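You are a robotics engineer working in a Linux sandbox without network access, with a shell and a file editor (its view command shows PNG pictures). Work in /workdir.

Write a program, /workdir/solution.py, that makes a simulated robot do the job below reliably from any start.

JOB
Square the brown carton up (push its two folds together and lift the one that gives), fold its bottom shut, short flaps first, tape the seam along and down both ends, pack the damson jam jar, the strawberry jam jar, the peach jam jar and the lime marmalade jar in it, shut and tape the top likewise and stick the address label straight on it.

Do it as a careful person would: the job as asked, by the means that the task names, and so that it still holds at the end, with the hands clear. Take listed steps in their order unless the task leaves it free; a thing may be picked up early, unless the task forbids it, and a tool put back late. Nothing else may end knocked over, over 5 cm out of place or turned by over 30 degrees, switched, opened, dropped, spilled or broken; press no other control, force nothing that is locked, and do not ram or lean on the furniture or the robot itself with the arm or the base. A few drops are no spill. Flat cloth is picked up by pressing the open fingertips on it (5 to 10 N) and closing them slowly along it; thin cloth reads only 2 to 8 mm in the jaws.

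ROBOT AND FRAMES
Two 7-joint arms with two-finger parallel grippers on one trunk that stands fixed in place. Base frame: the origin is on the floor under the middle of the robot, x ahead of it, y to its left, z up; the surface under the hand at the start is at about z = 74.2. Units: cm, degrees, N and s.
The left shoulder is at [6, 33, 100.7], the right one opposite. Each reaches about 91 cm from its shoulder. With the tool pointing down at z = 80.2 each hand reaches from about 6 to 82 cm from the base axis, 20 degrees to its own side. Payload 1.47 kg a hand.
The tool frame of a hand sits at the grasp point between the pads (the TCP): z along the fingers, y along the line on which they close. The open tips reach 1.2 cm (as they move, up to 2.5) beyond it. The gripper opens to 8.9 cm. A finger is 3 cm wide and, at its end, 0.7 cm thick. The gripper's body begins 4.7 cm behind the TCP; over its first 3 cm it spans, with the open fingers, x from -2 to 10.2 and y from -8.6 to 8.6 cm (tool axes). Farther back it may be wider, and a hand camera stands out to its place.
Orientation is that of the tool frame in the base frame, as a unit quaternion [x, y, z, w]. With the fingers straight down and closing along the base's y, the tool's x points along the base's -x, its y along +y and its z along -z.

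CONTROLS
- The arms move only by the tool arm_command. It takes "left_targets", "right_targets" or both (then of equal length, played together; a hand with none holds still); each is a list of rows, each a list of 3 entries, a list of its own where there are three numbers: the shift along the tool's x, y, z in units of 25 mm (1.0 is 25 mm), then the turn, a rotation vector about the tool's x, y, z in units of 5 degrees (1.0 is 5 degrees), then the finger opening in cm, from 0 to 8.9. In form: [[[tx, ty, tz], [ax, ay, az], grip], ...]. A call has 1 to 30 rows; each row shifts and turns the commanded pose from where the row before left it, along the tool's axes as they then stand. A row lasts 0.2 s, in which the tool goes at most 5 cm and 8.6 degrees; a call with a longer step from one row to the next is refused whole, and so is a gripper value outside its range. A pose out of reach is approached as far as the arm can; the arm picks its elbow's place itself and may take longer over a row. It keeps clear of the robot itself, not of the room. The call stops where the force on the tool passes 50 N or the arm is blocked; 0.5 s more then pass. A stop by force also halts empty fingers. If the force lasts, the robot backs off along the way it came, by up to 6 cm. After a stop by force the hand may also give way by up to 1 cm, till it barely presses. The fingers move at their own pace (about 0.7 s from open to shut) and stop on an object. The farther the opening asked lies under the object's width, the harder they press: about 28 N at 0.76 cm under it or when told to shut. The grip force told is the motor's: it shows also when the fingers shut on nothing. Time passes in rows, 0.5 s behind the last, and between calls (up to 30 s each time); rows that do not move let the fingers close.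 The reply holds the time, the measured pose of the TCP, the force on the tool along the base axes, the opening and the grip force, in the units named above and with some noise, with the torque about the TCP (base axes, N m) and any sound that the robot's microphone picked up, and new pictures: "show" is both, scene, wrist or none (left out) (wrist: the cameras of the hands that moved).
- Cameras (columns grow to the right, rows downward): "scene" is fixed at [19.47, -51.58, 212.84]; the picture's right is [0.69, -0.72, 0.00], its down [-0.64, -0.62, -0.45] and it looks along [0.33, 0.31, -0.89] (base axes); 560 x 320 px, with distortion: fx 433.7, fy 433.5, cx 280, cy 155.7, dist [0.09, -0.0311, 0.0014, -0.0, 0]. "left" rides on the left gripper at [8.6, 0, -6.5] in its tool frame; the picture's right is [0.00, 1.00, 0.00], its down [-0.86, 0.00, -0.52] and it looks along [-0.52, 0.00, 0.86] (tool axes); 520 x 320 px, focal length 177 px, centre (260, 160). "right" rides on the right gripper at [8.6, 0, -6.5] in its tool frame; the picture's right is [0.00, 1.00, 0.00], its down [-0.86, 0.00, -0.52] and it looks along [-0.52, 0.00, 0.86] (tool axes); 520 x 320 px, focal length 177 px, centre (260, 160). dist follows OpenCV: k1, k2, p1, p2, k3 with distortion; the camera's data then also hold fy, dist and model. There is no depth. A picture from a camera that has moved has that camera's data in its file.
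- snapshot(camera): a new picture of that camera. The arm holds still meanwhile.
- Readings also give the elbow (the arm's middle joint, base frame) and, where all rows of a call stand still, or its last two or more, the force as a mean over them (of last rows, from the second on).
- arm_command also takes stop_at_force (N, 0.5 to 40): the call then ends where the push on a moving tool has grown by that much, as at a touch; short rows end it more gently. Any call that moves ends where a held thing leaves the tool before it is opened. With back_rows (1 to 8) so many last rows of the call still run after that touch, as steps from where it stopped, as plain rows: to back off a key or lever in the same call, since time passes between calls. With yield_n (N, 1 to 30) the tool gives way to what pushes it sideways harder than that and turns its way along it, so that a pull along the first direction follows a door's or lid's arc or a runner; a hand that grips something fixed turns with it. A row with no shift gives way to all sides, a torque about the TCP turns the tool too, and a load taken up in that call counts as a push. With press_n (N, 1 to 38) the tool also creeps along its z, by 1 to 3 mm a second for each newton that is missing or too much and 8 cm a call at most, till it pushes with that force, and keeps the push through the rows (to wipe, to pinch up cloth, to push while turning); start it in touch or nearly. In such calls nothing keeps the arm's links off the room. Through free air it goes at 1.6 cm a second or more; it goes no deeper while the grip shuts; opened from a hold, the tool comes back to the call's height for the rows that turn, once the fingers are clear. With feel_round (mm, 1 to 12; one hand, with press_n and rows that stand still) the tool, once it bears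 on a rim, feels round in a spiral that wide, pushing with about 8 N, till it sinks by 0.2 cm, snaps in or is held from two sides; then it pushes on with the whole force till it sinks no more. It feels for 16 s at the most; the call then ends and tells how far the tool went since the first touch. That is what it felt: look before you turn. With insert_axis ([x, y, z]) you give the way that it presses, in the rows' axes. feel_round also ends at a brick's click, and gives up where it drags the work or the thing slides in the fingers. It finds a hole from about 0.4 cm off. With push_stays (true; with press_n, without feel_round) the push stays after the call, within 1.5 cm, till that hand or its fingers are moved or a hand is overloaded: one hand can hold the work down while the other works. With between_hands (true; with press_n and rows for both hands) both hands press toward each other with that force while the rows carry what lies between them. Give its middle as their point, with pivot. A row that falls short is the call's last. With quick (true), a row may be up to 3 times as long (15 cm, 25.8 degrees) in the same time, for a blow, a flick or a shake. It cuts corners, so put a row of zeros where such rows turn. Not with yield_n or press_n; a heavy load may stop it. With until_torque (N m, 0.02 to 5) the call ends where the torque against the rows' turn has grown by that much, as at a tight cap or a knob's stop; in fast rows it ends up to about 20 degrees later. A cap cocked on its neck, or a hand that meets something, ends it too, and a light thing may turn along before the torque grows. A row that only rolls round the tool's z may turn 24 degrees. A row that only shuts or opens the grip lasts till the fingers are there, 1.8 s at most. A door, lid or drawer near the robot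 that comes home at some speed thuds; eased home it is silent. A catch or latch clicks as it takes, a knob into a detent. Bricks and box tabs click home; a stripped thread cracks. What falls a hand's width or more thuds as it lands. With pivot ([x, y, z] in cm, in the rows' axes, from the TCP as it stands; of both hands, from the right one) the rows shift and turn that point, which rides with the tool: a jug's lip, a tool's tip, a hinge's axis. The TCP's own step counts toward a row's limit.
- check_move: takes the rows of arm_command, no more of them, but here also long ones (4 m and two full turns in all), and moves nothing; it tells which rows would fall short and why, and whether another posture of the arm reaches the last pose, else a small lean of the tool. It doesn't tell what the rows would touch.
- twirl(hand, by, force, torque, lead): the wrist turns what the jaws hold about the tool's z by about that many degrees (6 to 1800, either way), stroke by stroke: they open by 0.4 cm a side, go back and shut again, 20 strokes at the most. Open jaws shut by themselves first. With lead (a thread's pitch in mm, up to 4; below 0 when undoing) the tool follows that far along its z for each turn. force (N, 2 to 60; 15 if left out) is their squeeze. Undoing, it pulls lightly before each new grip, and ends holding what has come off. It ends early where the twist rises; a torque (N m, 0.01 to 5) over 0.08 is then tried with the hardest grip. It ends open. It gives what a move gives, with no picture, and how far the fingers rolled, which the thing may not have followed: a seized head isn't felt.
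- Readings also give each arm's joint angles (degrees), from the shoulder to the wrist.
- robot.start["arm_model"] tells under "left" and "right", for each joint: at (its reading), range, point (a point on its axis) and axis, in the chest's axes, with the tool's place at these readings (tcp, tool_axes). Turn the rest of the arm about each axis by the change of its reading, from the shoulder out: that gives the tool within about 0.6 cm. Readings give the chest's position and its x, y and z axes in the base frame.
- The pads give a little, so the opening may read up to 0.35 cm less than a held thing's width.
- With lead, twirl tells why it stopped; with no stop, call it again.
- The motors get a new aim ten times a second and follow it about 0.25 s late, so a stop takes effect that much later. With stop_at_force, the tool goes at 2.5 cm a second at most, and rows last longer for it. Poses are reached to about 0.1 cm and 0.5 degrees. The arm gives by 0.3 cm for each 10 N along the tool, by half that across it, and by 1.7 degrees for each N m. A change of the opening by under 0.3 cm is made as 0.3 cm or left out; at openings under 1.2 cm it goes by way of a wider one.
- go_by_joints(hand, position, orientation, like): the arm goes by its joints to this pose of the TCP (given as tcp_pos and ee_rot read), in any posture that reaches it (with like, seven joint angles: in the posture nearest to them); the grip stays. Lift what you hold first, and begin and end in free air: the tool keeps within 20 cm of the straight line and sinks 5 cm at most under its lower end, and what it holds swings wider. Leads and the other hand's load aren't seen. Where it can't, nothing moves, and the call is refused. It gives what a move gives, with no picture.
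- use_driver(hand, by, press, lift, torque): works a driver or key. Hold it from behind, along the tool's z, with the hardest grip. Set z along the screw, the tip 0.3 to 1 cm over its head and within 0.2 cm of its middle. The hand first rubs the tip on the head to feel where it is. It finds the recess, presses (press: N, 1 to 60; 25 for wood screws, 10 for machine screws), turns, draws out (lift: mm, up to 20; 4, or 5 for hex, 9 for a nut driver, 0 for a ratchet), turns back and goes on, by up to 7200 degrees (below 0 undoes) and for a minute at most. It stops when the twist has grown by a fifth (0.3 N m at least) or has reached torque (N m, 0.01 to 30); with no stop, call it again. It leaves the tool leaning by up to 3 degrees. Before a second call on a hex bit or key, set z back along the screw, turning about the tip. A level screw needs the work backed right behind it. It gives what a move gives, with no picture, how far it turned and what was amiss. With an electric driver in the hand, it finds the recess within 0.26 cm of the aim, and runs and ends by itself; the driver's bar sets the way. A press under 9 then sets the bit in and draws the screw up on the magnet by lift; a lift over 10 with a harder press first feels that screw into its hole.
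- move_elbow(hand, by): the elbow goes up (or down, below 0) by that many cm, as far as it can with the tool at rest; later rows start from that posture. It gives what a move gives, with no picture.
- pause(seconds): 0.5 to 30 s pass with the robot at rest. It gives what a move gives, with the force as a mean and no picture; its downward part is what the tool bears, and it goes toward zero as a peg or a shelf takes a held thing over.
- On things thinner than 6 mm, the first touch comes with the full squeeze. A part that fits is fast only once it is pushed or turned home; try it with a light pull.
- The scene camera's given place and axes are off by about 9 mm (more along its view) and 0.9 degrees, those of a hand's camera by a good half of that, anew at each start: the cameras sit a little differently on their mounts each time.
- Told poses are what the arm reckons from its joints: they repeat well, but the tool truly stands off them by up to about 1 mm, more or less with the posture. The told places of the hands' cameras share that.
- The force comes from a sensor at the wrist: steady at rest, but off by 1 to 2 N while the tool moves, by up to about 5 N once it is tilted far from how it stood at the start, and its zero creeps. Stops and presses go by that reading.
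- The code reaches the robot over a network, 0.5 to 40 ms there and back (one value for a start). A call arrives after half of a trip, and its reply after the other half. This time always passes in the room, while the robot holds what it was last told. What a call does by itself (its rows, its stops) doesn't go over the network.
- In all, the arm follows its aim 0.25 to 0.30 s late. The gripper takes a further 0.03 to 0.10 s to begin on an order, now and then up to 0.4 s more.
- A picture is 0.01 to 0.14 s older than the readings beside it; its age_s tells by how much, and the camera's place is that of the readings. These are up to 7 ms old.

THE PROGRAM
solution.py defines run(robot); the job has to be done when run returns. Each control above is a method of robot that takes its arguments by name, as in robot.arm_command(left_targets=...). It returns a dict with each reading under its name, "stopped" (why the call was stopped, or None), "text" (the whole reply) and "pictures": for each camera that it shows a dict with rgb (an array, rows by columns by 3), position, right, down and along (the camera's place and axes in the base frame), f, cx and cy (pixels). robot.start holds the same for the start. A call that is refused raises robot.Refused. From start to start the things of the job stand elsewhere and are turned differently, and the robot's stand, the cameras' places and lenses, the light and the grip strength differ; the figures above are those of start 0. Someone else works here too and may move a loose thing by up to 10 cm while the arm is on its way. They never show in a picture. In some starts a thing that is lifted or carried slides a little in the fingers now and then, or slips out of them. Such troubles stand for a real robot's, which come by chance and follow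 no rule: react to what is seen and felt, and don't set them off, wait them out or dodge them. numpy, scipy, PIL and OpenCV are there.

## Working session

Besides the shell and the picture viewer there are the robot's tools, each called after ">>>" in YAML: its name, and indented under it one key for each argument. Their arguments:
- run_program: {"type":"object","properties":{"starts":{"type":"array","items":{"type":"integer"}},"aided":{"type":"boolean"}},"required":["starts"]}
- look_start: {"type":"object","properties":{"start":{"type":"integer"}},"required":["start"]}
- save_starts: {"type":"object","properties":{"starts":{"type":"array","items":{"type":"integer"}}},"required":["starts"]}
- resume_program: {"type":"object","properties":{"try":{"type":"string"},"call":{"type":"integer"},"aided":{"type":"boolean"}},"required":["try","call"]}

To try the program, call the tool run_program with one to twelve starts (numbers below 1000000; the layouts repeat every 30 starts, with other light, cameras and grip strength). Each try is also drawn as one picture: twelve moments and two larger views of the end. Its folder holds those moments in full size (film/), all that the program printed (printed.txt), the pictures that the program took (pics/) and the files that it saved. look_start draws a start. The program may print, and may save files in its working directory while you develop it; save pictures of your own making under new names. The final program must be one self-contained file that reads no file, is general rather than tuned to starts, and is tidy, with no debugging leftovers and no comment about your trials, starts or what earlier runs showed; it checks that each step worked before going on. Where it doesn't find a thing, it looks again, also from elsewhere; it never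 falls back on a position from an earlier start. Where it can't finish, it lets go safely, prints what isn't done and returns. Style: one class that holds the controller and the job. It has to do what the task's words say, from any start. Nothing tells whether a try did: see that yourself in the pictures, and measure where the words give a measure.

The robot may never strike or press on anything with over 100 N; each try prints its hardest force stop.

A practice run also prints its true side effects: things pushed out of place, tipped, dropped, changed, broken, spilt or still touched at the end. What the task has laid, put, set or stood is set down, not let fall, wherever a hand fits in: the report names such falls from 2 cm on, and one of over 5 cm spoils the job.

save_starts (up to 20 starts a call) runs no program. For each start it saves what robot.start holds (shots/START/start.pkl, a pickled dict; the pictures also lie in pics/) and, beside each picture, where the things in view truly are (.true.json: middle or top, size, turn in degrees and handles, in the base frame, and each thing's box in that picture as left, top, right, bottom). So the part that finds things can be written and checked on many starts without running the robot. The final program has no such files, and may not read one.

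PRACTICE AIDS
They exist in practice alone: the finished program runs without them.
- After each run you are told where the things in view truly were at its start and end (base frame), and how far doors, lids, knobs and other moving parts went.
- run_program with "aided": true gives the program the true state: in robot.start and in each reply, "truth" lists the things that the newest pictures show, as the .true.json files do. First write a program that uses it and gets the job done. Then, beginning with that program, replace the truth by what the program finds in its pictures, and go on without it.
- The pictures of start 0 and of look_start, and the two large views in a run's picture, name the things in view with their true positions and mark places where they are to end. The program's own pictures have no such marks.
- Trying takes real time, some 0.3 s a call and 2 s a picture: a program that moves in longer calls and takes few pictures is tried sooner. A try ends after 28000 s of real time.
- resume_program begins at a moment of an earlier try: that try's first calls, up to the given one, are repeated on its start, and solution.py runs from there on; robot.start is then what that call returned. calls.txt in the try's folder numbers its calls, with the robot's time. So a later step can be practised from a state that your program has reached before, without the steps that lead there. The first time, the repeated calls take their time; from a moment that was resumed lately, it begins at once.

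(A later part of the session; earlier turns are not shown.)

```bash
cd /workdir && cat dev/p3_box.py
```

```text
    # ---------------------------------------------------------------- places

    def at(self, s, t, h):
        return self.middle + s * self.u + t * self.v + h * Z

    def set_carton(self, place, u, state):
        self.middle = np.array([place[0], place[1], MAT_TOP + MIDDLE_HEIGHT[state]])
        self.u, self.v, self.stance = u, np.cross(Z, u), state
        self.possible_stances.add(state)

    def room_for(self, pose, touching):
        """How far a hand at this pose stays from the things on the table, but for the one that it is to touch."""
        def gap(middle, half, yaw=0):
            beyond = abs((points - middle) @ turned(Z, yaw)) - half
            return (np.linalg.norm(np.maximum(beyond, 0), axis=1) + np.minimum(beyond.max(1), 0)).min()

        points = pose[0] + hand_outline(pose[2]) @ pose[1].T
        gaps = {'leaflets': gap(self.mat + [33, 0, 10], [15, 80, 10]),
                'carton': gap(self.at(0, 0, 3.3), [10.4, 7.4 - FLAP * sin(self.leans[1].min()), 8.3], bearing(self.u))}
        if self.gun:
            gaps['tape gun'] = gap(self.gun[0], [15.3, 6.3, 2.9], self.gun[1])
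        if self.label:
            gaps['feeder'] = gap(self.label[0] + 1.4 * heading(self.label[1]) - 4 * Z, [7.3, 6, 4.2], self.label[1])
        for name, place in self.jars.items():
            apart = np.linalg.norm((points - place)[:, :2], axis=1) - JAR_RADIUS
            gaps[name] = np.maximum(apart, points[:, 2] - place[2] - JAR_HEIGHT / 2).min()
        return min(size for name, size in gaps.items() if name != touching)

    def best_on_mat(self, merit):
        return max((self.mat + [x, y, 0] for x in range(-8, 5) for y in range(-5, 8)), key=merit)

    def turning_place(self):
        """Where both hands have reach and room at the carton's ends all through a turn."""
        def merit(place):
            poses = [item for roll, height in ((ROLL, 8.9), (ROLL + 90, 7.4))
                     for item in self.clamping(place + height * Z, -Y, roll, 12).items()]
            spare = [min(reach_left_over(hand, pose) - 1.5, self.room_for(pose, 'carton'), 2) for hand, pose in poses]
            return min(spare) + 0.1 * sum(spare) - 0.03 * (place[0] - 57) ** 2 - 0.004 * (place[1] - self.mat[1]) ** 2

        return self.best_on_mat(merit)

    def working_place(self):
        """Place and direction of the carton that suit the left hand's hold and the right hand's pass with the gun."""
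        def merit(place):
            left, right = (np.linalg.norm((place - SHOULDER[hand])[:2]) for hand in HANDS)
            jars = min((np.linalg.norm((place - jar)[:2]) for jar in self.jars.values()), default=30)
            return -(max(0, left - 77) ** 2 + 2 * (right - 55.5) ** 2 + 2 * max(0, 25 - jars) ** 2
                     + 0.05 * (place[1] - self.mat[1]) ** 2 + 30 * (place[0] < self.mat[0] - 7))

        place = self.best_on_mat(merit)
        return place, heading(bearing(place - SHOULDER['right']) - 53)

    # ---------------------------------------------------------------- squaring up and turning

    def lay_out(self):
        """Slide the flat carton, under two fingertips, to where both hands can get at its folds."""
        goal = np.array([np.clip(57, self.mat[0] - 7, self.mat[0] - 1), self.mat[1] - 3.7, self.middle[2]])
        for _ in range(4):
            if np.linalg.norm(self.middle - goal) < 1.3 and abs(bearing(self.v)) < 3:
                return
            touch = by_tips(self.at(0, 0, 0), leaning(X, 0, self.v), 7)
            self.move(right=[moved(touch, 12 * Z), moved(touch, 2 * Z)])
            self.move(right=moved(touch, -Z), stop_at_force=4)
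            self.move(right=(np.r_[goal[:2], self.pose('right')[0][2]], DOWN), step=1, turn=3, press_n=6)
            self.shift('right', 6 * Z)
            self.mark('dragged')
            self.set_carton(goal, -Y, 'flat')
            self.find_carton()
        self.need(np.linalg.norm(self.middle - goal) < 3, 'the flat carton would not slide into place')

    def square_up(self):
        """Push the folds together, lift the right one, and fold the walls over till they stay square."""
        u, v = self.u, self.v

        back = np.interp(np.linalg.norm((self.middle - SHOULDER['left'])[:2]), [76, 90], [0, 25])

        def left_axes(tilt):
            return turned(u, back * np.interp(tilt, [8, 40], [1, 0.6])) @ leaning(-u, tilt, v)

        def squeeze(force, rows, lift=0.0):
            self.move(left=(None,), right=(self.pose('right')[0] + lift * Z,), rows=rows, press_n=force,
                      between_hands=True)
            return np.linalg.norm(self.tips('left') - self.tips('right'))

        start = {hand: by_tips(self.at(-SIDE[hand] * (FLAT_HALF_LENGTH + 1.7), 0, 0.9), axes)
                 for hand, axes in (('left', left_axes(8)), ('right', leaning(-u, 3, v)))}
        self.move(**{hand: [moved(pose, 14 * Z), pose] for hand, pose in start.items()})
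        for hand in HANDS:
            self.shift(hand, -3 * Z, stop_at_force=3)
            self.shift(hand, 0.1 * Z)
        self.mark('floor')
        squeeze(12, 8)
        flat = squeeze(12, 4, lift=1)
        self.mark('flat')
        squeeze(22, 5)
        for force, lift in ((22, 3), (28, 0), (33, 0), (38, 0), (38, 1)):
            gave = squeeze(force, 8, lift) < flat - 0.3
            self.mark('lifted')
            if gave:
                break
        self.need(gave, 'no fold of the carton gave')
        self.possible_stances.add('lying')
        squeeze(7, 8)
        self.mark('eased')
        stop = self.tips('left')
        hinge = stop + (2 * HALF_LENGTH + 0.9) * u
        hinge[2] = MAT_TOP + CARD
        first = np.degrees(np.arcsin((self.tips('right')[2] + 0.75 - hinge[2]) / (2 * HALF_WIDTH)))

        def slide(angle):
            return u * np.interp(angle, [25, 70], [0, 7])

        def on_fold(angle, off=0.0):
            axes = leaning(u, np.interp(angle, [20, 60, 85, 135], [-3, 10, 5, -30]), v)
            fold = hinge + slide(angle) + (2 * HALF_WIDTH + off) * (cos(angle) * u + sin(angle) * Z)
            return by_tips(fold + 0.95 * axes[:, 1] + np.interp(angle, [20, 50], [0.75, 1.4]) * axes[:, 2], axes)

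        angles = np.linspace(first, 86, 13)[1:]
        self.move(left=[by_tips(stop + slide(a), left_axes(np.interp(a, [35, 85], [8, 40]))) for a in angles],
                  right=[on_fold(a) for a in angles])
        self.mark('arc')
        self.move(left=[(self.pose('left')[0] - 3 * u + 14 * Z,), (self.pose('left')[0] - 14 * u + 24 * Z,)])
        self.move(right=[on_fold(a) for a in np.linspace(90, 131, 11)], on=True)
        self.mark('over')
        self.call('pause', seconds=8)
        way = [on_fold(*step) for step in ((126, 0.6), (122, 1), (118, 1.4), (114, 1.8), (110, 2.4), (106, 3.2))]
        self.move(right=way + [moved(way[-1], 3 * u + 10 * Z)], on=True)
        self.mark('released')
        self.set_carton(hinge + slide(90) - (HALF_LENGTH + 1.5) * u, u, 'lying')
        self.find_carton()
        self.need(self.stance == 'lying', 'the carton sprang back flat')

    @staticmethod
    def clamping(point, u, roll, gap):
        """Both hands' shut fingers on the carton's ends, `gap` from a point between them and rolled about u."""
        v = np.cross(Z, u)
        out, poses = cos(roll) * Z + sin(roll) * v, {}
        for hand in HANDS:
            axes = tool_axes(SIDE[hand] * cos(40) * u - sin(40) * out, cos(roll) * v - sin(roll) * Z)
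            pad = 0.7 * axes[:, 1] * np.sign(axes[:, 1] @ out)
            poses[hand] = by_tips(point - SIDE[hand] * gap * u - pad, axes)
        return poses

    def turn_carton(self, hold, state, carry):
        """Take the carton between the hands and turn it a quarter, its near side going up.

        `hold` is the (t, h) of the points on its ends, and `carry` how high they are carried.
        """
        def both(poses, **options):
            return self.move(**{hand: [pose[hand] for pose in poses] for hand in HANDS}, **options)

        clamp, point, u, half = self.clamping, self.at(0, *hold), self.u, HALF_LENGTH + CARD
        for hand, pose in clamp(point + 28 * Z, u, ROLL, half + 8).items():
            self.go(hand, pose, ELBOW_WIDE[hand])
        both([clamp(point + 9 * Z, u, ROLL, half + 3), clamp(point, u, ROLL, half + 2)])
        both([clamp(point, u, ROLL, half + 0.3)], step=0.6)
        self.move(left=(None,), right=(None,), rows=8, press_n=10, between_hands=True)
        self.mark('clamped')
        slack = [self.pose(hand)[0] - pose[0] for hand, pose in clamp(point, u, ROLL, half).items()]
        point, half = point + (slack[0] + slack[1]) / 2, half + (slack[1] - slack[0]) @ u / 2
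        self.set_carton(self.turning_place(), -Y, state)
        end = self.at(0, hold[1], -hold[0])
        way = [clamp(np.r_[(point + (end - point) * f)[:2], MAT_TOP + carry], unit(u + (self.u - u) * f), 90 * f + ROLL, half)
               for f in np.linspace(0, 1, 13)]
        both(way, step=2, press_n=10, between_hands=True)
        self.mark('turned')
        self.need(np.linalg.norm(self.tips('left') - self.tips('right')) > 2 * half - 2, 'the carton slipped out of the hands')
        both([clamp(end + 0.3 * Z, self.u, ROLL + 90, half)], step=2, press_n=10, between_hands=True)
        both([clamp(end - 0.4 * Z, self.u, ROLL + 90, half)], step=0.3)
        self.mark('down')
        both([clamp(end, self.u, ROLL + 90, half + 1.6)], step=0.8)
        both([clamp(end + 16 * Z - 5 * X, self.u, 0, half + 4)])
        for hand in HANDS:
            self.rest(hand)

    def swivel(self):
        """Drag the open carton by its near long flap to the working place."""
        place, u = self.working_place()
        start, first = self.middle, self.u
        if np.linalg.norm((place - start)[:2]) < 2.5 and first @ u > cos(6):
            return

        def on_flap(f, lift, opening):
            along = unit(first + (u - first) * f)
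            middle = np.r_[(start + (place - start) * f)[:2], start[2]]
            tips = middle - (HALF_WIDTH + CARD / 2) * np.cross(Z, along) + (7.6 + lift) * Z
            return by_tips(tips, leaning(X, 0, along))[:2] + (opening,)

        self.move(right=[on_flap(0, 9, 4), on_flap(0, 0, 4)])
        self.need(0.2 < self.grip('right', 0) < 0.7, 'the right hand missed the near flap')
        self.mark('pinched')
        self.move(right=[on_flap(f, 0, 0) for f in np.linspace(0, 1, 9)], step=1.5, turn=5)
        self.grip('right', 4)
        self.shift('right', 9 * Z)
        self.set_carton(place, u, self.stance)
        self.find_carton()

    def swivel_shut(self):
        """Drag the shut carton to the turning place, each hand pressing on one end of its lid."""
        start, first, place = self.middle, self.u, self.turning_place()
        if np.linalg.norm((place - start)[:2]) < 3 and -first[1] > cos(8):
            return

        def on_lid(hand, f, height):
            u = unit(first + (-Y - first) * f)
            middle = np.r_[(start + (place - start) * f)[:2], start[2]]
            v = np.cross(Z, u)
            axes = leaning(-u, 40, v) if hand == 'left' else leaning(-v, 25, v)
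            return by_tips(middle - SIDE[hand] * 7 * u + (LID + height) * Z, axes)

        self.move(**{hand: [on_lid(hand, 0, 12), on_lid(hand, 0, 1.6)] for hand in HANDS}, hold=2)
        height = {}
        for hand in HANDS:
            self.need(self.bear(hand, -6 * Z, self.force(hand)), 'a hand missed the lid of the carton')
            height[hand] = self.aim[hand][0][2] - on_lid(hand, 0, 0)[0][2]
        self.mark('on lid')
        self.move(**{hand: [on_lid(hand, f, height[hand]) for f in np.linspace(0, 1, 9)] for hand in HANDS},
                  step=1.2, turn=4, on=True)
        self.mark('swivelled')
        self.move(**{hand: on_lid(hand, 1, 10) for hand in HANDS})
        self.rest('left')
        self.set_carton(place, -Y, self.stance)
        self.find_carton()

    # ---------------------------------------------------------------- flaps

    def upper_flaps(self):
        return self.leans[int(self.stance == 'upright')]

    @staticmethod
    def against_flap(hinge, out, axes, angle, radius):
        """Shut fingers on a flap that stands `angle` from upright, to fold it away from the side `out`."""
        along, face = cos(angle) * Z - sin(angle) * out, cos(angle) * out + sin(angle) * Z
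        flat = np.degrees(np.arctan2(-axes[2, 2], -axes[:, 2] @ out))
        radius = min(5.6, radius + 1.5 * (1 - cos(angle - flat)) * np.sign(flat - angle))
        return by_tips(hinge + radius * along + face * (CARD + 1.5 * abs(face @ axes[:, 0]) + 0.7 * abs(face @ axes[:, 1])),
                       axes)

    def pinching_flap(self, angle, opening, back=0.0, s=-7, slant=60):
        """The left hand on the far long flap, which leans in by an angle; the fingers slant toward its right end."""
        along, face = cos(angle) * Z - sin(angle) * self.v, cos(angle) * self.v + sin(angle) * Z
        axes = tool_axes(sin(slant) * self.u - cos(slant) * along, along)
        tips = self.at(s, HALF_WIDTH, LONG_HINGE) + CARD / 2 * face + 4.9 * along
        return by_tips(tips - back * axes[:, 2], axes)[:2] + (opening,)

    def pinch_far_flap(self, pose):
        self.move(left=pose, step=2)
        self.need(0.2 < self.grip('left', 0) < 0.7, 'the left hand missed the far flap')
        self.mark('pinched')

    def fold_short_flaps(self, over):
        """Fold both short flaps in at once, and so far that they stay low when let go."""
        u = self.u
        back = np.interp(np.linalg.norm((self.middle - SHOULDER['right'])[:2]), [55, 61, 66], [5, 16, 24])
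        axes = {'left': leaning(-u, 40, u), 'right': leaning(-self.v, back, u)}

        def way(hand, angles):
            hinge = self.at(-SIDE[hand] * HALF_LENGTH, 5 * sin(back) * (hand == 'right'), SHORT_HINGE)
            return [self.against_flap(hinge, -SIDE[hand] * u, axes[hand], angle, 4.6) for angle in angles]

        self.move(**{hand: [moved(way(hand, [-18])[0], 5.5 * Z)] + way(hand, [-18]) for hand in HANDS})
        self.mark('short ready')
        self.move(**{hand: way(hand, np.linspace(0, over, 9)) for hand in HANDS}, step=1.2)
        self.mark('short over')
        self.call('pause', seconds=20)
        self.move(**{hand: way(hand, over - np.arange(15, 61, 15)) for hand in HANDS}, step=1.5, on=True)
        self.move(left=(self.pose('left')[0] + 10 * Z - 10 * u + 8 * self.v,), right=(self.pose('right')[0] + 10 * Z,))
        self.upper_flaps()[0] = 55
        self.mark('short released')

    def fold_long_flaps(self):
        """Fold the long flaps over the short ones; the right hand ends holding the near one down."""
        u, v, (near, far) = self.u, self.v, -self.upper_flaps()[1:]

        def on_short_flaps(height, opening):
            return by_tips(self.at(0, -2.4, LONG_HINGE + height), leaning(u, 0, -v), opening)

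        def on_near_flap(s, angle):
            return self.against_flap(self.at(s, -HALF_WIDTH, LONG_HINGE), -v, leaning(-v, 25, -v), angle, 4.9)

        ready = self.pinching_flap(-far, 4, back=7)
        self.move(left=[moved(ready, 5 * Z), ready], right=[on_short_flaps(10, 8.9), on_short_flaps(4.5, 8.9)])
        self.move(right=[on_short_flaps(3, 8.9), on_short_flaps(1.5, 8.2), on_short_flaps(-0.4, 7.6)], step=1)
        self.mark('shorts held')
        self.pinch_far_flap(self.pinching_flap(-far, 4))
        if not self.move(left=[self.pinching_flap(angle, 0) for angle in np.linspace(-far, 56, 9)[1:]], turn=5, stop_at_force=13):
            self.move(left=self.pinching_flap(-far, 0), turn=5)
            self.need(False, 'the far flap would not fold')
        self.mark('far flap')
        self.move(right=on_short_flaps(2, 7.6), step=1)
        ready = on_near_flap(-2, -20 - near)
        self.move(right=[on_short_flaps(10, 7.6), moved(ready, 9 * Z - 2.5 * v), moved(ready, -2.5 * v), ready])
        self.mark('near ready')
        self.move(right=[on_near_flap(-2, angle) for angle in np.arange(75, -near - 1, -15)[::-1]], step=1.2)
        self.mark('near flap')
        self.move(right=[on_near_flap(-2, angle) for angle in (60, 45, 25)]
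                  + [on_near_flap(4.5, angle) for angle in (25, 45, 60, 75, 90, 96)], step=1.5, on=True)
        self.mark('near held')
        self.move(left=[self.pinching_flap(angle, 0) for angle in (48, 40, 30)], turn=5, on=True)
        self.grip('left', 2.5)
        self.move(left=self.pinching_flap(30, 2.5, back=6), step=2)

    def hold_flaps_down(self):
        """Press both half shut long flaps flat with the left hand's two fingers, and keep them so."""
        def on_long_flaps(angle):
            axes = leaning(-self.u, 50, Z)
            t, h = HALF_WIDTH - 5.2 * sin(angle) + CARD * cos(angle), LONG_HINGE + 5.2 * cos(angle) + CARD * sin(angle)
            return by_tips(self.at(-6, 0, h) + 1.5 * axes[:, 0], axes, min(8.9, 2 * t))

        self.move(left=[moved(on_long_flaps(20), 4 * Z), on_long_flaps(20)])
        free = self.force('left')
        self.mark('over')
        self.move(left=[on_long_flaps(angle) for angle in (30, 45, 60, 75, 90, 93)], step=0.6, hold=2)
        self.upper_flaps()[:] = 90
        self.mark('hold')
        if self.tips('right')[2] < self.middle[2] + LID + 5:
            self.shift('right', 12 * Z - 10 * self.v)
        self.need(self.bear('left', -18 * Z, free), 'the left hand missed the long flaps')
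        self.mark('shut')

    def splay_long_flaps(self):
        """Bend both long flaps outward at once, to make room for the gripper."""
        def on_near_flap(angle):
            hinge = self.at(0, -HALF_WIDTH - CARD, LONG_HINGE)
            return self.against_flap(hinge, self.v, leaning(-self.v, 8, -self.v), angle, 4.9)

        def on_far_flap(angle, opening, back=0.0):
            return self.pinching_flap(-0.9 * angle, opening, back, s=-4, slant=40)

        def bend(angles, **options):
            self.move(left=[on_far_flap(angle, 0) for angle in angles], right=[on_near_flap(angle) for angle in angles],
                      step=1.3, turn=5, **options)

        self.move(left=[on_far_flap(0, 4, 12), on_far_flap(0, 4, 5)],
                  right=[moved(on_near_flap(-14), 6 * Z), on_near_flap(-14)])
        self.pinch_far_flap(on_far_flap(0, 4))
        bend(np.linspace(0, 70, 7))
        self.mark('splayed')
        self.call('pause', seconds=6)
        bend((55, 40, 25), on=True)
        self.leans[1, 1:] = -33, -28
        self.grip('left', 3)
        self.move(left=[on_far_flap(25, 3, 5), on_far_flap(25, 3, 14)],
                  right=[on_near_flap(5), moved(on_near_flap(5), 10 * Z)])
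        self.rest('left')
```

```bash
cd /workdir && cat dev/p4_tape.py dev/p5_jars.py
```

```text
    # ---------------------------------------------------------------- taping

    def holding_gun(self, s, h, tilt):
        """The right hand's pose with the roller at s along the seam, h above the lid, and the handle tilted ahead."""
        axes = tool_axes(self.v, sin(tilt) * self.u - cos(tilt) * Z) @ self.gun_axes.T
        return self.at(s, 0, LID + h) - axes @ self.roller, axes, 0.0

    def on_gun(self, lift, opening):
        middle, yaw = self.gun
        return middle + turned(Z, yaw) @ GUN_GRIP + lift * Z, turned(Z, yaw) @ DOWN @ turned(Y, GUN_LEAN), opening

    def over_gun(self):
        """The gun hanging nose down above its place."""
        return self.on_gun(22, 0)[0] - 2 * X, leaning(-X, 10, X), 0.0

    def take_gun(self):
        self.rest('right')
        self.find_gun()
        self.go('right', self.over_gun(), ELBOW_OUT)
        for _ in range(4):
            self.move(right=self.on_gun(8, 6.5))
            before, self.gun = self.gun, self.fit_gun(self.view('right')) or self.gun
            if np.linalg.norm(self.gun[0] - before[0]) < 1.5:
                break
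        self.move(right=self.on_gun(4.5, 6.5))
        self.need(self.move(right=self.on_gun(0, 6.5), stop_at_force=12), 'the fingers came down on the tape gun')
        self.mark('at gun')
        self.need(1.7 < self.grip('right', 0) < 2.8, 'the fingers missed the handle of the tape gun')
        self.held, self.gun_home = ('right', 'tape gun'), self.gun_home or self.gun
        self.move(right=[self.on_gun(5, 0), self.over_gun()])
        self.mark('gun level')

    def bring_gun(self):
        """Get the gun, well held, to the carton's right end."""
        if self.held:
            self.put_gun_back()
        self.find_carton(beside_left=True)
        self.take_gun()
        self.need(self.find_gun_in_hand(), 'the tape gun hangs askew in the fingers')
        self.gun_aside()
        self.move(right=self.holding_gun(ROLLER_AT_WALL + 3, 4, 3), turn=6)
        self.need(self.find_gun_in_hand(), 'the tape gun hangs askew in the fingers')

    def gun_aside(self):
        self.go('right', self.holding_gun(ROLLER_AT_WALL + 8, 12, 35), WRIST_ROLLED)

    def put_gun_back(self):
        self.gun = self.gun_home
        self.go('right', self.over_gun(), ELBOW_OUT)
        self.move(right=[self.on_gun(7, 0), self.on_gun(2.5, 0)])
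        self.held = None
        self.move(right=self.on_gun(0, 0), step=0.7, hold=2)
        self.mark('gun down')
        self.grip('right', 6.5)
        self.move(right=[self.on_gun(7, 6.5), self.over_gun()[:2]])
        self.rest('right')

    def roller_place(self):
        position, axes = self.pose('right')
        place = position + axes @ self.roller - self.at(0, 0, LID)
        return np.array([place @ self.u, place[2]])

    def roll_to(self, place, tilt, side, force, free):
        """Roll the gun to a place (s, h), pressed on card that faces at the angle `side` from u.

        Gives the card's push on the roller, along u and upward.
        """
        face = cos(side) * self.u + sin(side) * Z
        pose = self.holding_gun(*place, tilt)
        across = np.cross(self.v, pose[1] @ self.roller)
        give = ARM_GIVE * face + WRIST_GIVE * across * (across @ face)
        self.move(right=moved(pose, -force * give), step=0.5, turn=3, hold=1, on=True)
        push = self.force('right') - free
        self.mark('roll %.1f %.1f %d %d' % (*place, tilt, side) + ' f=%.1f,%.1f' % (push @ self.u, push[2]))
        return np.array([push @ self.u, push[2]])

    def roll_along(self, side, stations, force, free):
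        """Roll over a flat face of the carton through stations (s or h, tilt)."""
        face = np.array([cos(side), sin(side)])
        for station, tilt in stations:
            for _ in range(5):
                place = np.where(abs(face) > 0.5, self.roller_place(), station)
                bears = self.roll_to(place, tilt, side, force, free) @ face > 0.45 * force
                if bears:
                    break
            self.need(bears, 'the roller does not bear on the carton')

    def roll_round(self, corner, first, tilts, free):
        """Roll round the edge where the roller's ways along two faces meet, from the face at the angle `first`.

        The push is light and the way widens when it grows, or the roller would lodge in the step under the lid.
        """
        centre, radius = corner - EDGE_RADIUS * np.sign(corner), EDGE_RADIUS
        for side, tilt in zip(np.linspace(first, first + 90, 6), np.linspace(*tilts, 6)):
            for _ in range(5):
                push = np.linalg.norm(self.roll_to(centre + radius * heading(side)[:2], tilt, side, 3, free))
                if push < 6:
                    break
                radius += 0.2

    def anchoring(self):
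        """The left fingertips on the lid beside the gun's way, as near the carton's middle as they reach."""
        axes = tool_axes(0.73 * self.u - 0.46 * self.v - 0.5 * Z, self.v + 0.55 * Z)
        poses = [by_tips(self.at(s, 5.8, LID + 0.9), axes) for s in range(0, -7, -1)]
        return next((pose for pose in poses if reach_left_over('left', pose) > 2.5), poses[-1])

    def raise_elbow(self):
        if self.reading['right_elbow'][2] < 126:
            self.call('move_elbow', hand='right', by=20)

    def tape_seam(self):
        """Roll the tape up the right end, along the seam and down the left end, and cut it there."""
        u, v, gun, wall = self.u, self.v, self.holding_gun, ROLLER_AT_WALL
        self.move(right=[gun(wall + 2, -6, 3), gun(wall + 1.3, -6, 3)], step=2, hold=2)
        free = self.force('right')
        self.roll_along(0, [(h, 3) for h in (-6, -6, -4.5, -3, -1.5)], 6, free)
        middle = self.roller_place()[0] - wall
        self.roll_round(np.array([middle + wall, ROLLER_RADIUS + 0.2]), 0, (3, 18), free)
        self.roll_along(90, [(s, 18) for s in (9.3, 8, 6.3, 4.4, 2.5)], 9, free)
        self.mark('half way')
        anchor = self.anchoring()
        self.move(left=[(self.pose('left')[0] + 2.5 * Z - 1.5 * u,), moved(anchor, 3 * Z - 5 * u), moved(anchor, 1.2 * Z)],
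                  step=3, hold=2, on=True)
        self.need(self.bear('left', -22 * Z, self.force('left'), travel=3), 'the left hand missed the lid')
        self.mark('anchored')
        self.roll_along(90, [(middle + s, 24 - 2.8 * s) for s in (0, -2, -4, -6, -7.5, -8.8)], 8, free)
        self.raise_elbow()
        self.roll_round(np.array([middle - wall, self.roller_place()[1]]), 90, (48, 54), free)
        self.raise_elbow()
        self.roll_along(180, [(h, 54) for h in (-0.9, -2.4, -3.9, -5.4, -6.8)], 6, free)
        self.mark('down near wall')
        self.raise_elbow()
        self.sounds = ''
        for tilt in (48, 44, 41, 38, 35):
            if 'snap' not in self.sounds:
                self.roll_along(180, [(-6.8, tilt)], 5, free)
        self.move(right=[gun(middle - wall - 3, -6.8, 42)], step=1, hold=2, on=True)
        self.mark('cut')
        self.move(left=[moved(anchor, 4 * Z), moved(anchor, 10 * Z - 9 * u + 8 * v)], on=True)
        self.move(right=[gun(-wall - 3, 4, 42), gun(-wall, 12, 42)])
        self.rest('left')
        self.gun_aside()

    def is_taped(self):
        """Look whether tape lies along the whole seam and down both ends."""
        if not self.shows_tape(self.find_carton(), [(s, LID) for s in range(-9, 10, 3)]):
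            return False
        for hand, offset, down in (('right', 12 * self.u + 14 * Z - 6 * self.v, -self.v), ('left', 10 * Z - 16 * self.u, -self.u)):
            view = self.look(hand, self.at(-SIDE[hand] * HALF_LENGTH, 0, 3), offset, down)
            self.rest(hand)
            if not self.shows_tape(view, [(-SIDE[hand] * (HALF_LENGTH + CARD), LID - depth) for depth in (1, 2, 3)]):
                return False
        return True


    # ---------------------------------------------------------------- jars

    def jar_grasp(self, hand, name, place, tilts):
        """The roomiest pose in reach from which a hand grips a jar by its top: (merit, pose, tilt); or None."""
        found, ahead = [], bearing(place - SHOULDER[hand])
        for tilt, turn in itertools.product(tilts, range(-90, 91, 15)):
            pose = place + (JAR_GRIP_HEIGHT - JAR_HEIGHT / 2) * Z, leaning(-heading(ahead + turn), tilt, heading(ahead + turn)), 7.2
            if min(reach_left_over(hand, pose), reach_left_over(hand, moved(pose, 12 * Z))) > 2.5:
                room = self.room_for(pose, name)
                if room > -0.8:
                    found.append((min(room, 2.5) - abs(turn) / 100 - tilt / 60, pose, tilt))
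        return max(found, key=lambda one: one[0], default=None)

    def find_jar(self, name):
        """Look over the jars' side of the table, from one place after another, till this jar is seen."""
        self.jars.pop(name, None)
        for hand, ahead, left in (('left', -6, 34), ('left', 4, 42), ('right', -6, 8), ('right', -4, -22)):
            self.note_jars(self.look(hand, self.mat + [ahead, left, 0], [-8, 0, 38]))
            self.rest(hand)
            if name in self.jars:
                return
        self.need(False, f'the {name} is not to be seen standing on the table')

    def take_jar(self, hand, name, tilts):
        """Grip a jar and lift it over the others. Gives the hand's tilt; or None if the jar is out of its reach."""
        for _ in range(5):
            grasp = self.jar_grasp(hand, name, self.jars[name], tilts)
            if grasp is None:
                return None
            pose = grasp[1]
            self.move(**{hand: [(np.r_[self.pose(hand)[0][:2], max(100, self.pose(hand)[0][2])],),
                                self.raised(hand, pose), moved(pose, 10 * Z)]})
            view = self.view(hand)
            before, place = self.jars.pop(name), self.fit_jar(view, name)
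            self.need(place is not None, f'the {name} is not where it was')
            self.note_jars(view)
            if np.linalg.norm(place - before) < 1.5:
                break
        pose = moved(pose, place - before)
        del self.jars[name]
        self.move(**{hand: moved(pose, 4.5 * Z)})
        self.need(self.move(**{hand: pose}, stop_at_force=6), f'the fingers came down on the {name}')
        self.need(4 < self.grip(hand, 0) < 5.5, f'the fingers missed the {name}')
        self.mark('jar gripped')
        self.held = hand, name
        self.lifted.add(name)
        self.shift(hand, 9.5 * Z, step=3)
        return grasp[2]

    @staticmethod
    def raised(hand, pose):
        """A pose lifted above the carton's flaps, and drawn toward the shoulder as far as the arm's length asks."""
        pose = (np.r_[pose[0][:2], 99], *pose[1:])
        while reach_left_over(hand, pose) < 2.5:
            pose = moved(pose, unit((SHOULDER[hand] - pose[0]) * [1, 1, 0]))
        return pose

    def set_jar_down(self, hand, pose, way_in):
        """Lower the jar along a direction till it stands, let it go, and draw the hand out the same way."""
        landed = not self.move(**{hand: (pose[0] + 1.5 * way_in, pose[1])}, stop_at_force=4)
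        self.mark('jar down')
        self.need(landed and self.pose(hand)[0][2] < pose[0][2] + 2.2, 'a jar did not get down to its place')
        self.held = None
        self.grip(hand, self.opening(hand) + 1.2)
        self.shift(hand, -9 * way_in, step=2)

    def hand_on(self, name, tilt):
        """Let the left hand stand a jar where the right one reaches it."""
        held_at = self.take_jar('left', name, (0, 20, 35))
        self.need(held_at is not None, f'neither hand reaches the {name}')
        found = []
        for x, y in itertools.product(range(-12, 4, 3), range(13, 42, 3)):
            place = self.mat + [x, y, JAR_HEIGHT / 2]
            if all(np.linalg.norm(place - there) > 7.5 for other, there in self.jars.items() if other != name):
                put = self.jar_grasp('left', name, place, [held_at])
                take = put and self.jar_grasp('right', name, place, [tilt])
                if take:
                    found.append((min(put[0], take[0]) + 0.02 * x - 2 * (abs(y - MAT_HALF_SIZE[1]) < 2.6), put[1], place))
        _, pose, place = max(found, key=lambda one: one[0])
        self.move(left=(pose[0] + 9.5 * Z, pose[1]), step=3.5, turn=6)
        self.shift('left', -5 * Z)
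        self.set_jar_down('left', pose, -Z)
        self.jars[name] = place
        self.shift('left', 8 * Z - 5 * X + 5 * Y)
        self.rest('left')

    def pack_jar(self, name):
        """Stand a jar at a free place in the carton. The hand leans inward so that its links pass the short flap."""
        def room(slot):
            return min([6] + [np.linalg.norm(slot[:2] - other) for other in self.packed.values()])

        if name in self.packed:
            return
        s, t, tilt = max(np.array(JAR_SLOTS), key=room)
        if not self.held:
            if name not in self.jars:
                self.find_jar(name)
            if self.take_jar('right', name, [tilt]) is None:
                self.rest('right')
                self.hand_on(name, tilt)
                self.need(self.take_jar('right', name, [tilt]) is not None, f'the right hand does not reach the {name}')
        lean = turned(self.v, -12 * np.sign(s))
        pose = self.at(s, t, JAR_GRIP_HEIGHT + 0.2 - SHORT_HINGE), lean @ leaning(-self.v, tilt, self.v)
        way_in = -lean @ Z
        self.move(right=[self.raised('right', self.pose('right')), (pose[0] - 19 * way_in, pose[1])], step=3.5, turn=6)
        self.mark('over carton')
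        self.set_jar_down('right', pose, way_in)
        self.shift('right', 10 * Z)
        self.look_into_carton()
        self.need(name in self.packed, f'the {name} is not to be seen in the carton')
```

```bash
cd /workdir && cat dev/p6_label.py dev/p7_run.py dev/truth.py; cat dev/kv.py; cat dev/j.py; cat dev/study4.py
```

```text
    # ---------------------------------------------------------------- the label

    @staticmethod
    def holding_label(tips, along, pitch, opening=0.0):
        """The left hand with one fingertip over the other, pointing along the label and pitched down."""
        return by_tips(tips, tool_axes(cos(pitch) * along - sin(pitch) * Z, np.cross(along, Z)))[:2] + (opening,)

    def find_label(self):
        place = self.label[0] if self.label else self.mat + [10, 31, 7]
        for offset in ([-6, 0, 22], [-6, 0, 22], [-10, 0, 38], [-10, 15, 38]):
            found = self.fit_label(self.look('left', place, offset), LABEL_HEIGHT)
            if found and np.linalg.norm(found[0] - place) < 4:
                self.label = found
                return
            place = found[0] if found else place
        self.need(False, 'the address label is not to be seen on its feeder')

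    def on_feeder(self, back, up, opening):
        along = heading(self.label[1])
        return self.holding_label(self.label[0] + (LABEL_GRIP - LABEL_HALF_SIZE[0] - back) * along + up * Z, along, 20, opening)

    def take_label(self):
        """Pinch the end of the label that stands out from the feeder, and peel it off."""
        self.rest('left')
        self.find_label()
        self.move(left=[self.on_feeder(7, 10, 3), self.on_feeder(3, 0.6, 3)])
        self.need(self.move(left=self.on_feeder(0, 0.5, 3), stop_at_force=5), 'the fingers ran into the label feeder')
        self.grip('left', 0)
        self.mark('label gripped')
        self.move(left=[self.on_feeder(back, up, 0) for back, up in ((-0.1, 1.2), (0, 2), (0.3, 3.5), (1, 5))], step=0.5)
        self.move(left=self.on_feeder(4, 14, 0), step=2)
        self.label_in_hand = True

    def find_label_in_hand(self):
        """Find the carton, and how far the label has slid in the left fingers: ahead, to the left, and round."""
        fingers, camera = self.pose('left')[1][:, 2], self.pose('left')[1][:, 0]
        along = turned(camera, -LABEL_DROOP) @ fingers
        plane = np.column_stack([along, -camera, np.cross(camera, along)])
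        stripe = self.tips('left') + (LABEL_STRIPE - LABEL_GRIP) * along
        view = self.find_carton(beside_left=True)
        for offset in (12 * self.u + 16 * Z, 16 * self.u - 4 * self.v + 12 * Z, None):
            for slide in self.stripes({**view, 'place': (view['place'] - stripe) @ plane, 'axes': plane.T @ view['axes']}, 0):
                self.mark('label in hand', slide)
                if np.linalg.norm(slide[:2]) < 3:
                    return slide * (abs(slide) > [1, 1, 3])
            if offset is not None:
                view = self.look('right', stripe, offset, -self.v)
        self.label_in_hand = False
        self.need(False, 'the label is not in the fingers')

    def dabbing(self, s, t, height):
        back = np.interp(np.linalg.norm((self.middle - SHOULDER['right'])[:2]), [60, 68], [0, 20])
        return by_tips(self.at(s, t, LID + height), leaning(-self.v, back, self.v))

    def dab(self, places):
        """Press the right fingertips on the lid at one place (s, t) after another, and keep them on the last.

        Stroking would drag the carton over the mat.
        """
        self.move(right=[self.dabbing(*places[0], 3), self.dabbing(*places[0], 0.3)], hold=2)
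        free = self.force('right')
        self.need(self.bear('right', -8 * Z, free), 'the right hand missed the lid')
        depth = (self.aim['right'][0] - self.dabbing(*places[0], 0)[0])[2]
        self.move(right=[self.dabbing(*place, depth + lift) for one, other in zip(places, places[1:])
                         for place, lift in ((one, 1.1), (other, 1.1), (other, 0), (other, 0))], rows=2, on=True)
        self.mark('dabbed')
        self.need((self.force('right') - free)[2] > 3, 'the right hand missed the lid')

    def lay_label(self):
        """Lay the label on the lid from its far end on, and let it go while the right hand holds it down."""
        self.move(left=self.holding_label(self.at(-16, 0, LID + 12), self.u, 48), step=3.5)
        ahead, left, turn = self.find_label_in_hand()
        along = turned(Z, -turn) @ self.u
        stripe = self.at(LABEL_STRIPE - LABEL_HALF_SIZE[0], 0, LID)
        free_length = 2 * LABEL_HALF_SIZE[0] - LABEL_GRIP + ahead
        far_end = stripe - left * np.cross(Z, along) + (2 * LABEL_HALF_SIZE[0] - LABEL_STRIPE + 0.2) * along

        def laying(angle):
            return self.holding_label(far_end + (free_length - 0.15) * (sin(angle) * Z - cos(angle) * along), along, 48)

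        self.move(right=self.dabbing(9, -3, 12))
        self.move(left=[moved(laying(59), 3.5 * Z), moved(laying(59), Z)], step=2.5)
        self.move(left=[laying(angle) for angle in (59, 48, 36, 24, 14, 8)], step=0.6)
        self.mark('laid')
        self.dab([(s, 0) for s in (4.9, 3.7, 2.5, 1.3)])
        self.grip('left', 1.5)
        self.label_in_hand, self.label_laid = False, True
        self.shift('left', 0.8 * Z - 3 * along, step=0.4)
        self.shift('left', 10 * Z - 6 * along)
        self.mark('let go')
        self.shift('right', 3 * Z, on=True)
        self.rest('left')

    def stick_label(self):
        if not self.label_laid:
            if not self.label_in_hand:
                self.take_label()
            self.lay_label()
        lane = np.linspace(5, -5, 9)
        self.dab([(s, 0) for s in lane[3:]] + [(s, 3) for s in lane[::-1]] + [(s, -3) for s in lane])
        self.shift('right', 10 * Z)
        self.grip('right', 8.9)
        found = self.fit_label(self.find_carton(), self.middle[2] + LID)
        self.need(found, 'the label is not to be seen on the carton')
        self.mark('label on lid', np.array([self.u, self.v]) @ (found[0] - self.middle), (found[1] - bearing(self.u) + 90) % 180 - 90)
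        self.need(abs(heading(found[1]) @ self.v) < sin(8), 'the label sits askew')

    # ---------------------------------------------------------------- the job

    def square_carton(self):
        self.find_carton()
        if self.stance == 'flat':
            self.lay_out()
            self.square_up()

    def stand_on_flaps(self):
        if self.stance == 'lying':
            self.turn_carton((0, 1.4), 'on flaps', 15.8)
            self.find_carton()
        self.need(self.stance == 'on flaps', 'the carton did not stay on its flaps')

    def shut_and_tape(self):
        """Fold the upper flaps, the short ones first, and tape their seam."""
        if self.upper_flaps().min() > 70 and self.is_taped():
            return
        if self.upper_flaps()[0] < 30:
            self.swivel()
            self.fold_short_flaps(106 if self.packed else 118)
            self.find_carton()
        if self.upper_flaps()[1:].min() < 30:
            self.fold_long_flaps()
        self.hold_flaps_down()
        self.attempt(self.bring_gun, hands=['right'])
        self.tape_seam()
        self.attempt(self.put_gun_back, hands=['right'])
        self.need(self.is_taped(), 'the tape does not lie along the seam and down both ends')

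    def look_without_gun(self):
        if self.held:
            self.put_gun_back()
        self.find_carton(any_flaps=True)

    def turn_over(self):
        if self.stance == 'on flaps':
            self.find_carton()
            self.swivel_shut()
            self.turn_carton((0, 0), 'lying', 15)
            self.find_carton()
        if self.stance == 'lying':
            self.turn_carton((-2.5, 1.5), 'upright', 14)
            self.find_carton()
        self.need(self.stance == 'upright', 'the carton did not turn over')

    def open_wide(self):
        self.swivel()
        self.splay_long_flaps()
        self.look_into_carton()

    def withdraw(self, hands):
        """Take hands up and away; one that carries nothing opens and goes to its resting place."""
        for hand in hands:
            carries = self.carries(hand) or (hand == 'left' and self.label_in_hand)
            if not carries and self.aim[hand][2] == 0 and 0.2 < self.opening(hand) < 6:
                self.grip(hand, self.opening(hand) + 2)
            self.shift(hand, max(0, 102 - self.pose(hand)[0][2]) * Z)
            if not carries:
                self.grip(hand, 8.9)
                self.rest(hand)

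    def attempt(self, step, look_again=None, hands=HANDS, tries=4):
        """Do a step; after trouble, draw back, look how things stand and try again."""
        for done in range(tries):
            try:
                if done:
                    self.withdraw(hands)
                    if look_again:
                        look_again()
                return step()
            except Trouble as trouble:
                self.mark('TROUBLE ' + str(trouble))
                if done == tries - 1:
                    raise

    def steps(self):
        """The steps of the job: what each is called, how it is done, and how things are looked at before another try."""
        return [('looking the table over', self.survey, None), ('squaring the carton up', self.square_carton, None),
                ('standing it bottom up', self.stand_on_flaps, self.find_carton),
                ('shutting and taping its bottom', self.shut_and_tape, self.look_without_gun),
                ('turning it over', self.turn_over, self.find_carton), ('opening it wide', self.open_wide, self.find_carton),
                *((f'packing the {name}', functools.partial(self.pack_jar, name), self.look_into_carton) for name in JARS),
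                ('shutting and taping its top', self.shut_and_tape, self.look_without_gun),
                ('sticking the label on', self.stick_label, self.find_carton)]

    def do_job(self):
        steps = self.steps()
        try:
            while steps:
                self.attempt(*steps[0][1:])
                self.mark('DONE ' + steps[0][0])
                steps.pop(0)
        except Trouble as trouble:
            print(f'Stopped because {trouble}. Not done: {", ".join(step[0] for step in steps)}.')
        self.withdraw(HANDS)
import builtins, pickle
REFUSED_FREE=0
np.set_printoptions(precision=2,suppress=True,linewidth=200)
def log(*a):
    with open('log.txt','a') as f: builtins.print(*a,file=f)
def r1(v): return '['+','.join('%.1f'%x for x in v)+']'
class Dev(CartonPacker):
    ncall=0; verbose=True; shots=0
    def call(s,name,**kw):
        with open('states.pkl','ab') as f: pickle.dump((s.ncall,{k:v for k,v in s.__dict__.items() if k not in('robot','reading','overview','peek','heard')}),f)
        s.ncall+=1; before={h:(s.reading[h+'_joint angles'],s.aim[h]) for h in HANDS}; r=s.logged(name,kw)
        with open('calls.pkl','ab') as f: pickle.dump(dict(n=s.ncall,name=name,kw=kw,before=before,after={k:v for k,v in r.items() if k not in('pictures','truth')}),f)
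        if (r['stopped'] and 'as was asked' not in r['stopped']) or 'out of reach' in r['text']:
            log('  !!',s.ncall,(r['stopped'] or '')[:110],[l[:210] for l in r['text'].split('\n') if 'out of reach' in l],[[int(x) for x in s.reading[h+'_joint angles']] for h in HANDS])
            if s.strict and ('passed its limit' in (r['stopped'] or '') or 'blocked' in (r['stopped'] or '')): s.need(False,'hard stop')
        snd=[l for l in r['text'].split('\n') if 'ound' in l or 'heard' in l or 'microphone' in l]
        s.heard=s.heard+[l.replace('heard: ','') for l in snd]
        return r
    def logged(s,name,kw):
        try: return super().call(name,**kw)
        except Refusal as e: s.ncall-=REFUSED_FREE; log('  !!',s.ncall,name,e); raise
    def T(s):
        T=s.reading.get('truth',[]); T=T['things'] if isinstance(T,dict) else T
        return {t['name'].replace('brown carton ',''):t for t in T}
    def mark(s,tag,*values):
        if values: return log(s.ncall,tag,*[np.round(v,2) if v is not None and not isinstance(v,str) else v for v in values])
        B=np.array([s.u,s.v,Z]); out=[s.ncall,tag]
        if tag.startswith('roll'):
            p,R=s.pose('right'); a,A,_=s.aim['right']; o=s.at(0,0,LID)
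            return log(*out,'at',r1((B@(p+R@s.roller-o))[::2]),'aim',r1((B@(a+A@s.roller-o))[::2]),'F'+r1(B@s.force('right')),'LF'+r1(B@s.force('left')),*s.noises())
        for h in HANDS:
            out+=[h[0].upper()+r1(B@(s.tips(h)-s.middle)),'F'+r1(B@s.force(h)),'w%.1f'%s.opening(h),str([int(x) for x in s.reading[h+'_joint angles']]).replace(' ','')]
        if s.held==('right','tape gun') and s.roller is not None and s.opening('right')>1.5 and s.aim['right'][2]==0:
            p,R=s.pose('right'); out+=['roller'+r1(B@(p+R@s.roller-s.at(0,0,LID)))]
        if tag in('flat','lifted'): out+=['span %.2f'%np.linalg.norm(s.tips('left')-s.tips('right'))]
        log(*out,*s.noises())
        if s.verbose and tag in s.peek: s.state()
    heard=[]
    def noises(s): h,s.heard=s.heard,[]; return h
    peek=(); strict=True
    def state(s,cam='scene'):
        s.call('snapshot',camera=cam); T=s.T(); B=np.array([s.u,s.v,Z])
        nm=lambda n:''.join(w[:2] if w in('back','bottom') else w[0] for w in n.split() if w!='flap')
        log('     ',' '.join(f"{nm(n)}={t['now']}" for n,t in T.items() if 'now' in t),'|',*[nm(n)+r1(B@(np.array(t['centre'])-s.middle)) for n,t in T.items() if n.endswith(('wall','carton')) or ' jar' in n and np.linalg.norm(np.array(t['centre'])-s.middle)<12],T.get('inside',{}).get('yaw'))
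    def view(s,hand,picture=None):
        v=super().view(hand,picture)
        pickle.dump(dict(view={**v,'rgb':(v['rgb']*255).astype(np.uint8),'hsv':None},white=s.white[hand],truth=s.T(),hand=hand,pose=s.pose(hand),box=(s.middle,s.u,s.stance,s.leans),gun=s.gun,mat=s.mat),open('k%03d_%s.pkl'%(s.ncall,hand),'wb')); return v
    def fit_carton(s,view,stance,any_flaps):
        r=super().fit_carton(view,stance,any_flaps); T=s.T()
        if r[0]>GOOD_FIT and 'left wall' in T and 'right wall' in T and s.stance!='flat':
            l,q=np.array(T['left wall']['centre']),np.array(T['right wall']['centre']); log('      true',r1((l+q)/2),'%.1f'%((bearing(q-l)+180)%180-180),'wall',T['left wall'].get('now'))
        return r

def resumed(robot):
    import base64; b=Dev(robot); b.__dict__.update(pickle.loads(base64.b64decode(STATE))); return b
def guarded(b,job):
    try: job()
    except Trouble as e: log('GAVE UP',repr(e))
    b.state()
# offline helpers for saved views
import glob,pickle,sys
exec(''.join(open(f).read() for f in sorted(glob.glob('/workdir/dev/p[0-9]_*.py'))))
from PIL import Image
np.set_printoptions(precision=2,suppress=True,linewidth=200)
def kload(f):
    d=pickle.load(open(f,'rb')); v=d['view']; v['rgb']=v['rgb'].astype(np.float32)/255; v['hsv']=cv2.cvtColor(v['rgb']*d['white'],cv2.COLOR_RGB2HSV); return v,d
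def overlay(v,shapes=(),mask=None):
    im=(v['rgb']*255).astype(np.uint8).copy()
    if mask is not None: im[mask]=(0.5*im[mask]+np.array([127,0,127])).astype(np.uint8)
    for sh in shapes:
        m=(drawn(v,sh)>0.5).astype(np.uint8); cs,_=cv2.findContours(m,cv2.RETR_LIST,cv2.CHAIN_APPROX_NONE); cv2.drawContours(im,cs,-1,(0,0,255),1)
    return im
def sheet(ims,cols,out='/workdir/v/a.png',scale=1):
    h=max(i.shape[0] for i in ims); w=max(i.shape[1] for i in ims); rows=-(-len(ims)//cols); S=np.zeros((rows*h,cols*w,3),np.uint8)
    for k,i in enumerate(ims): S[k//cols*h:k//cols*h+i.shape[0],k%cols*w:k%cols*w+i.shape[1]]=i
    if scale!=1: S=cv2.resize(S,None,fx=scale,fy=scale,interpolation=cv2.INTER_AREA if scale<1 else cv2.INTER_LINEAR)
    Image.fromarray(S).save(out)
class Off(CartonPacker):
    def __init__(s,d=None):
        if d: s.mat=d['mat']; s.middle,s.u,s.stance,s.leans=d['box']; s.v=np.cross(Z,s.u); s.jars={}; s.packed=[]; s.gun=d.get('gun')
    def mark(s,tag,*v): print('  ',tag,*[np.round(x,2) if x is not None and not isinstance(x,str) else x for x in v])
# j.py run first last : right arm joints per call
import pickle,sys,numpy as np,glob
f=open(glob.glob('/workdir/runs/'+sys.argv[1]+'*')[0]+'/calls.pkl','rb'); h=sys.argv[4] if len(sys.argv)>4 else 'right'
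while True:
    try: d=pickle.load(f)
    except EOFError: break
    if int(sys.argv[2])<=d['n']<=int(sys.argv[3]) and d['name']!='snapshot':
        a=d['after']; print(d['n'],d['name'][:6],len(d['kw'].get(h+'_targets',[])) or '',str([int(x) for x in a[h+'_joint angles']]).replace(' ',''),'e',np.round(a[h+'_elbow']).astype(int),'p',np.round(a[h+'_tcp_pos']).astype(int),'F',np.round(a[h+'_contact_force']).astype(int),(a['stopped'] or '')[:30])
import glob,sys,pickle
exec(''.join(open(f).read() for f in sorted(glob.glob('/workdir/dev/p[0-9]_*.py')))); exec(open('/workdir/dev/kin.py').read())
st=pickle.load(open('/workdir/shots/2/start.pkl','rb'))
class Rb: start=st
b=CartonPacker(Rb); A=Arm(st['arm_model']['right'],np.array(st['chest position']),np.array(st['chest axes']))
b.gun_axes=turned(Y,-46.7); b.roller=b.gun_axes@[19.4,3.3,0.1]
PASS=[(14.6,4,3),(11.6,-6,3),(11.6,0,3),(9.3,1.2,18),(6,1.2,18),(2.5,1.2,18),(0,1.2,24),(-2,1.2,29.6),(-4,1.2,35),(-6,1.2,41),(-8.8,1.2,48),(-11.6,0,54),(-11.6,-3.4,54),(-11.6,-6.8,54),(-11.6,-6.8,38),(-14.6,-6.8,42),(-14.6,4,42)]
def psi(q):
    p,R,P,X_=A.fk(q); sh=SHOULDER['right']; w=unit(P[5]-sh); e=P[3]-sh; e=e-w*(e@w); up=unit(Z-w*w[2]); return np.degrees(np.arctan2(e@np.cross(w,up),e@up))
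def at_psi(pose,q,want):
    q=A.ik(*pose[:2],q,iters=200)[0]
    for k in range(150):
        d=want-psi(q)
        if abs(d)<0.5: break
        p,R,P,X_=A.fk(q); n=np.linalg.svd(np.vstack([np.cross(X_,p-P).T/30,X_.T]))[2][-1]; g=(psi(q+0.002*n)-psi(q))/0.002
        q=A.ik(*pose[:2],q+n*np.clip(d/g,-0.06,0.06))[0]
    return q
def run(d,rad,rel,state,want,show=False):
    b.set_carton(SHOULDER['right']+d*heading(rad),heading(rad+rel),state); q=np.radians(WRIST_ROLLED); Q=[];E=[];Rr=[]
    for k,(s,h,t) in enumerate(PASS):
        pose=b.holding_gun(s,h,t); w=want*np.interp(k,[5,9],[0,1]); q=at_psi(pose,q,w); Q.append(np.degrees(q)); E.append(A.fk(q)[2][3]); Rr.append(reach_left_over('right',pose))
        if show: print('   ',(s,h,t),np.degrees(q).round().astype(int),E[-1].round(),round(psi(q)))
    Q=np.array(Q);E=np.array(E)
    return 'reach %.0f J4max %d J6min %d J5 %d..%d J7 %d..%d J1 %d..%d J3 %d..%d ey(x<-4) %d'%(min(Rr),Q[:,3].max(),Q[:,5].min(),Q[:,4].min(),Q[:,4].max(),Q[:,6].min(),Q[:,6].max(),Q[:,0].min(),Q[:,0].max(),Q[:,2].min(),Q[:,2].max(),max([-99]+list(E[E[:,0]<-4,1])))
if __name__=='__main__':
    print(run(55,11,-51,'on flaps',0,True))
    for d in (54,58,62):
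        for rel in (-50,-56,-62):
            for want in (0,25): print(d,rel,want,run(d,11,rel,'on flaps',want))
```

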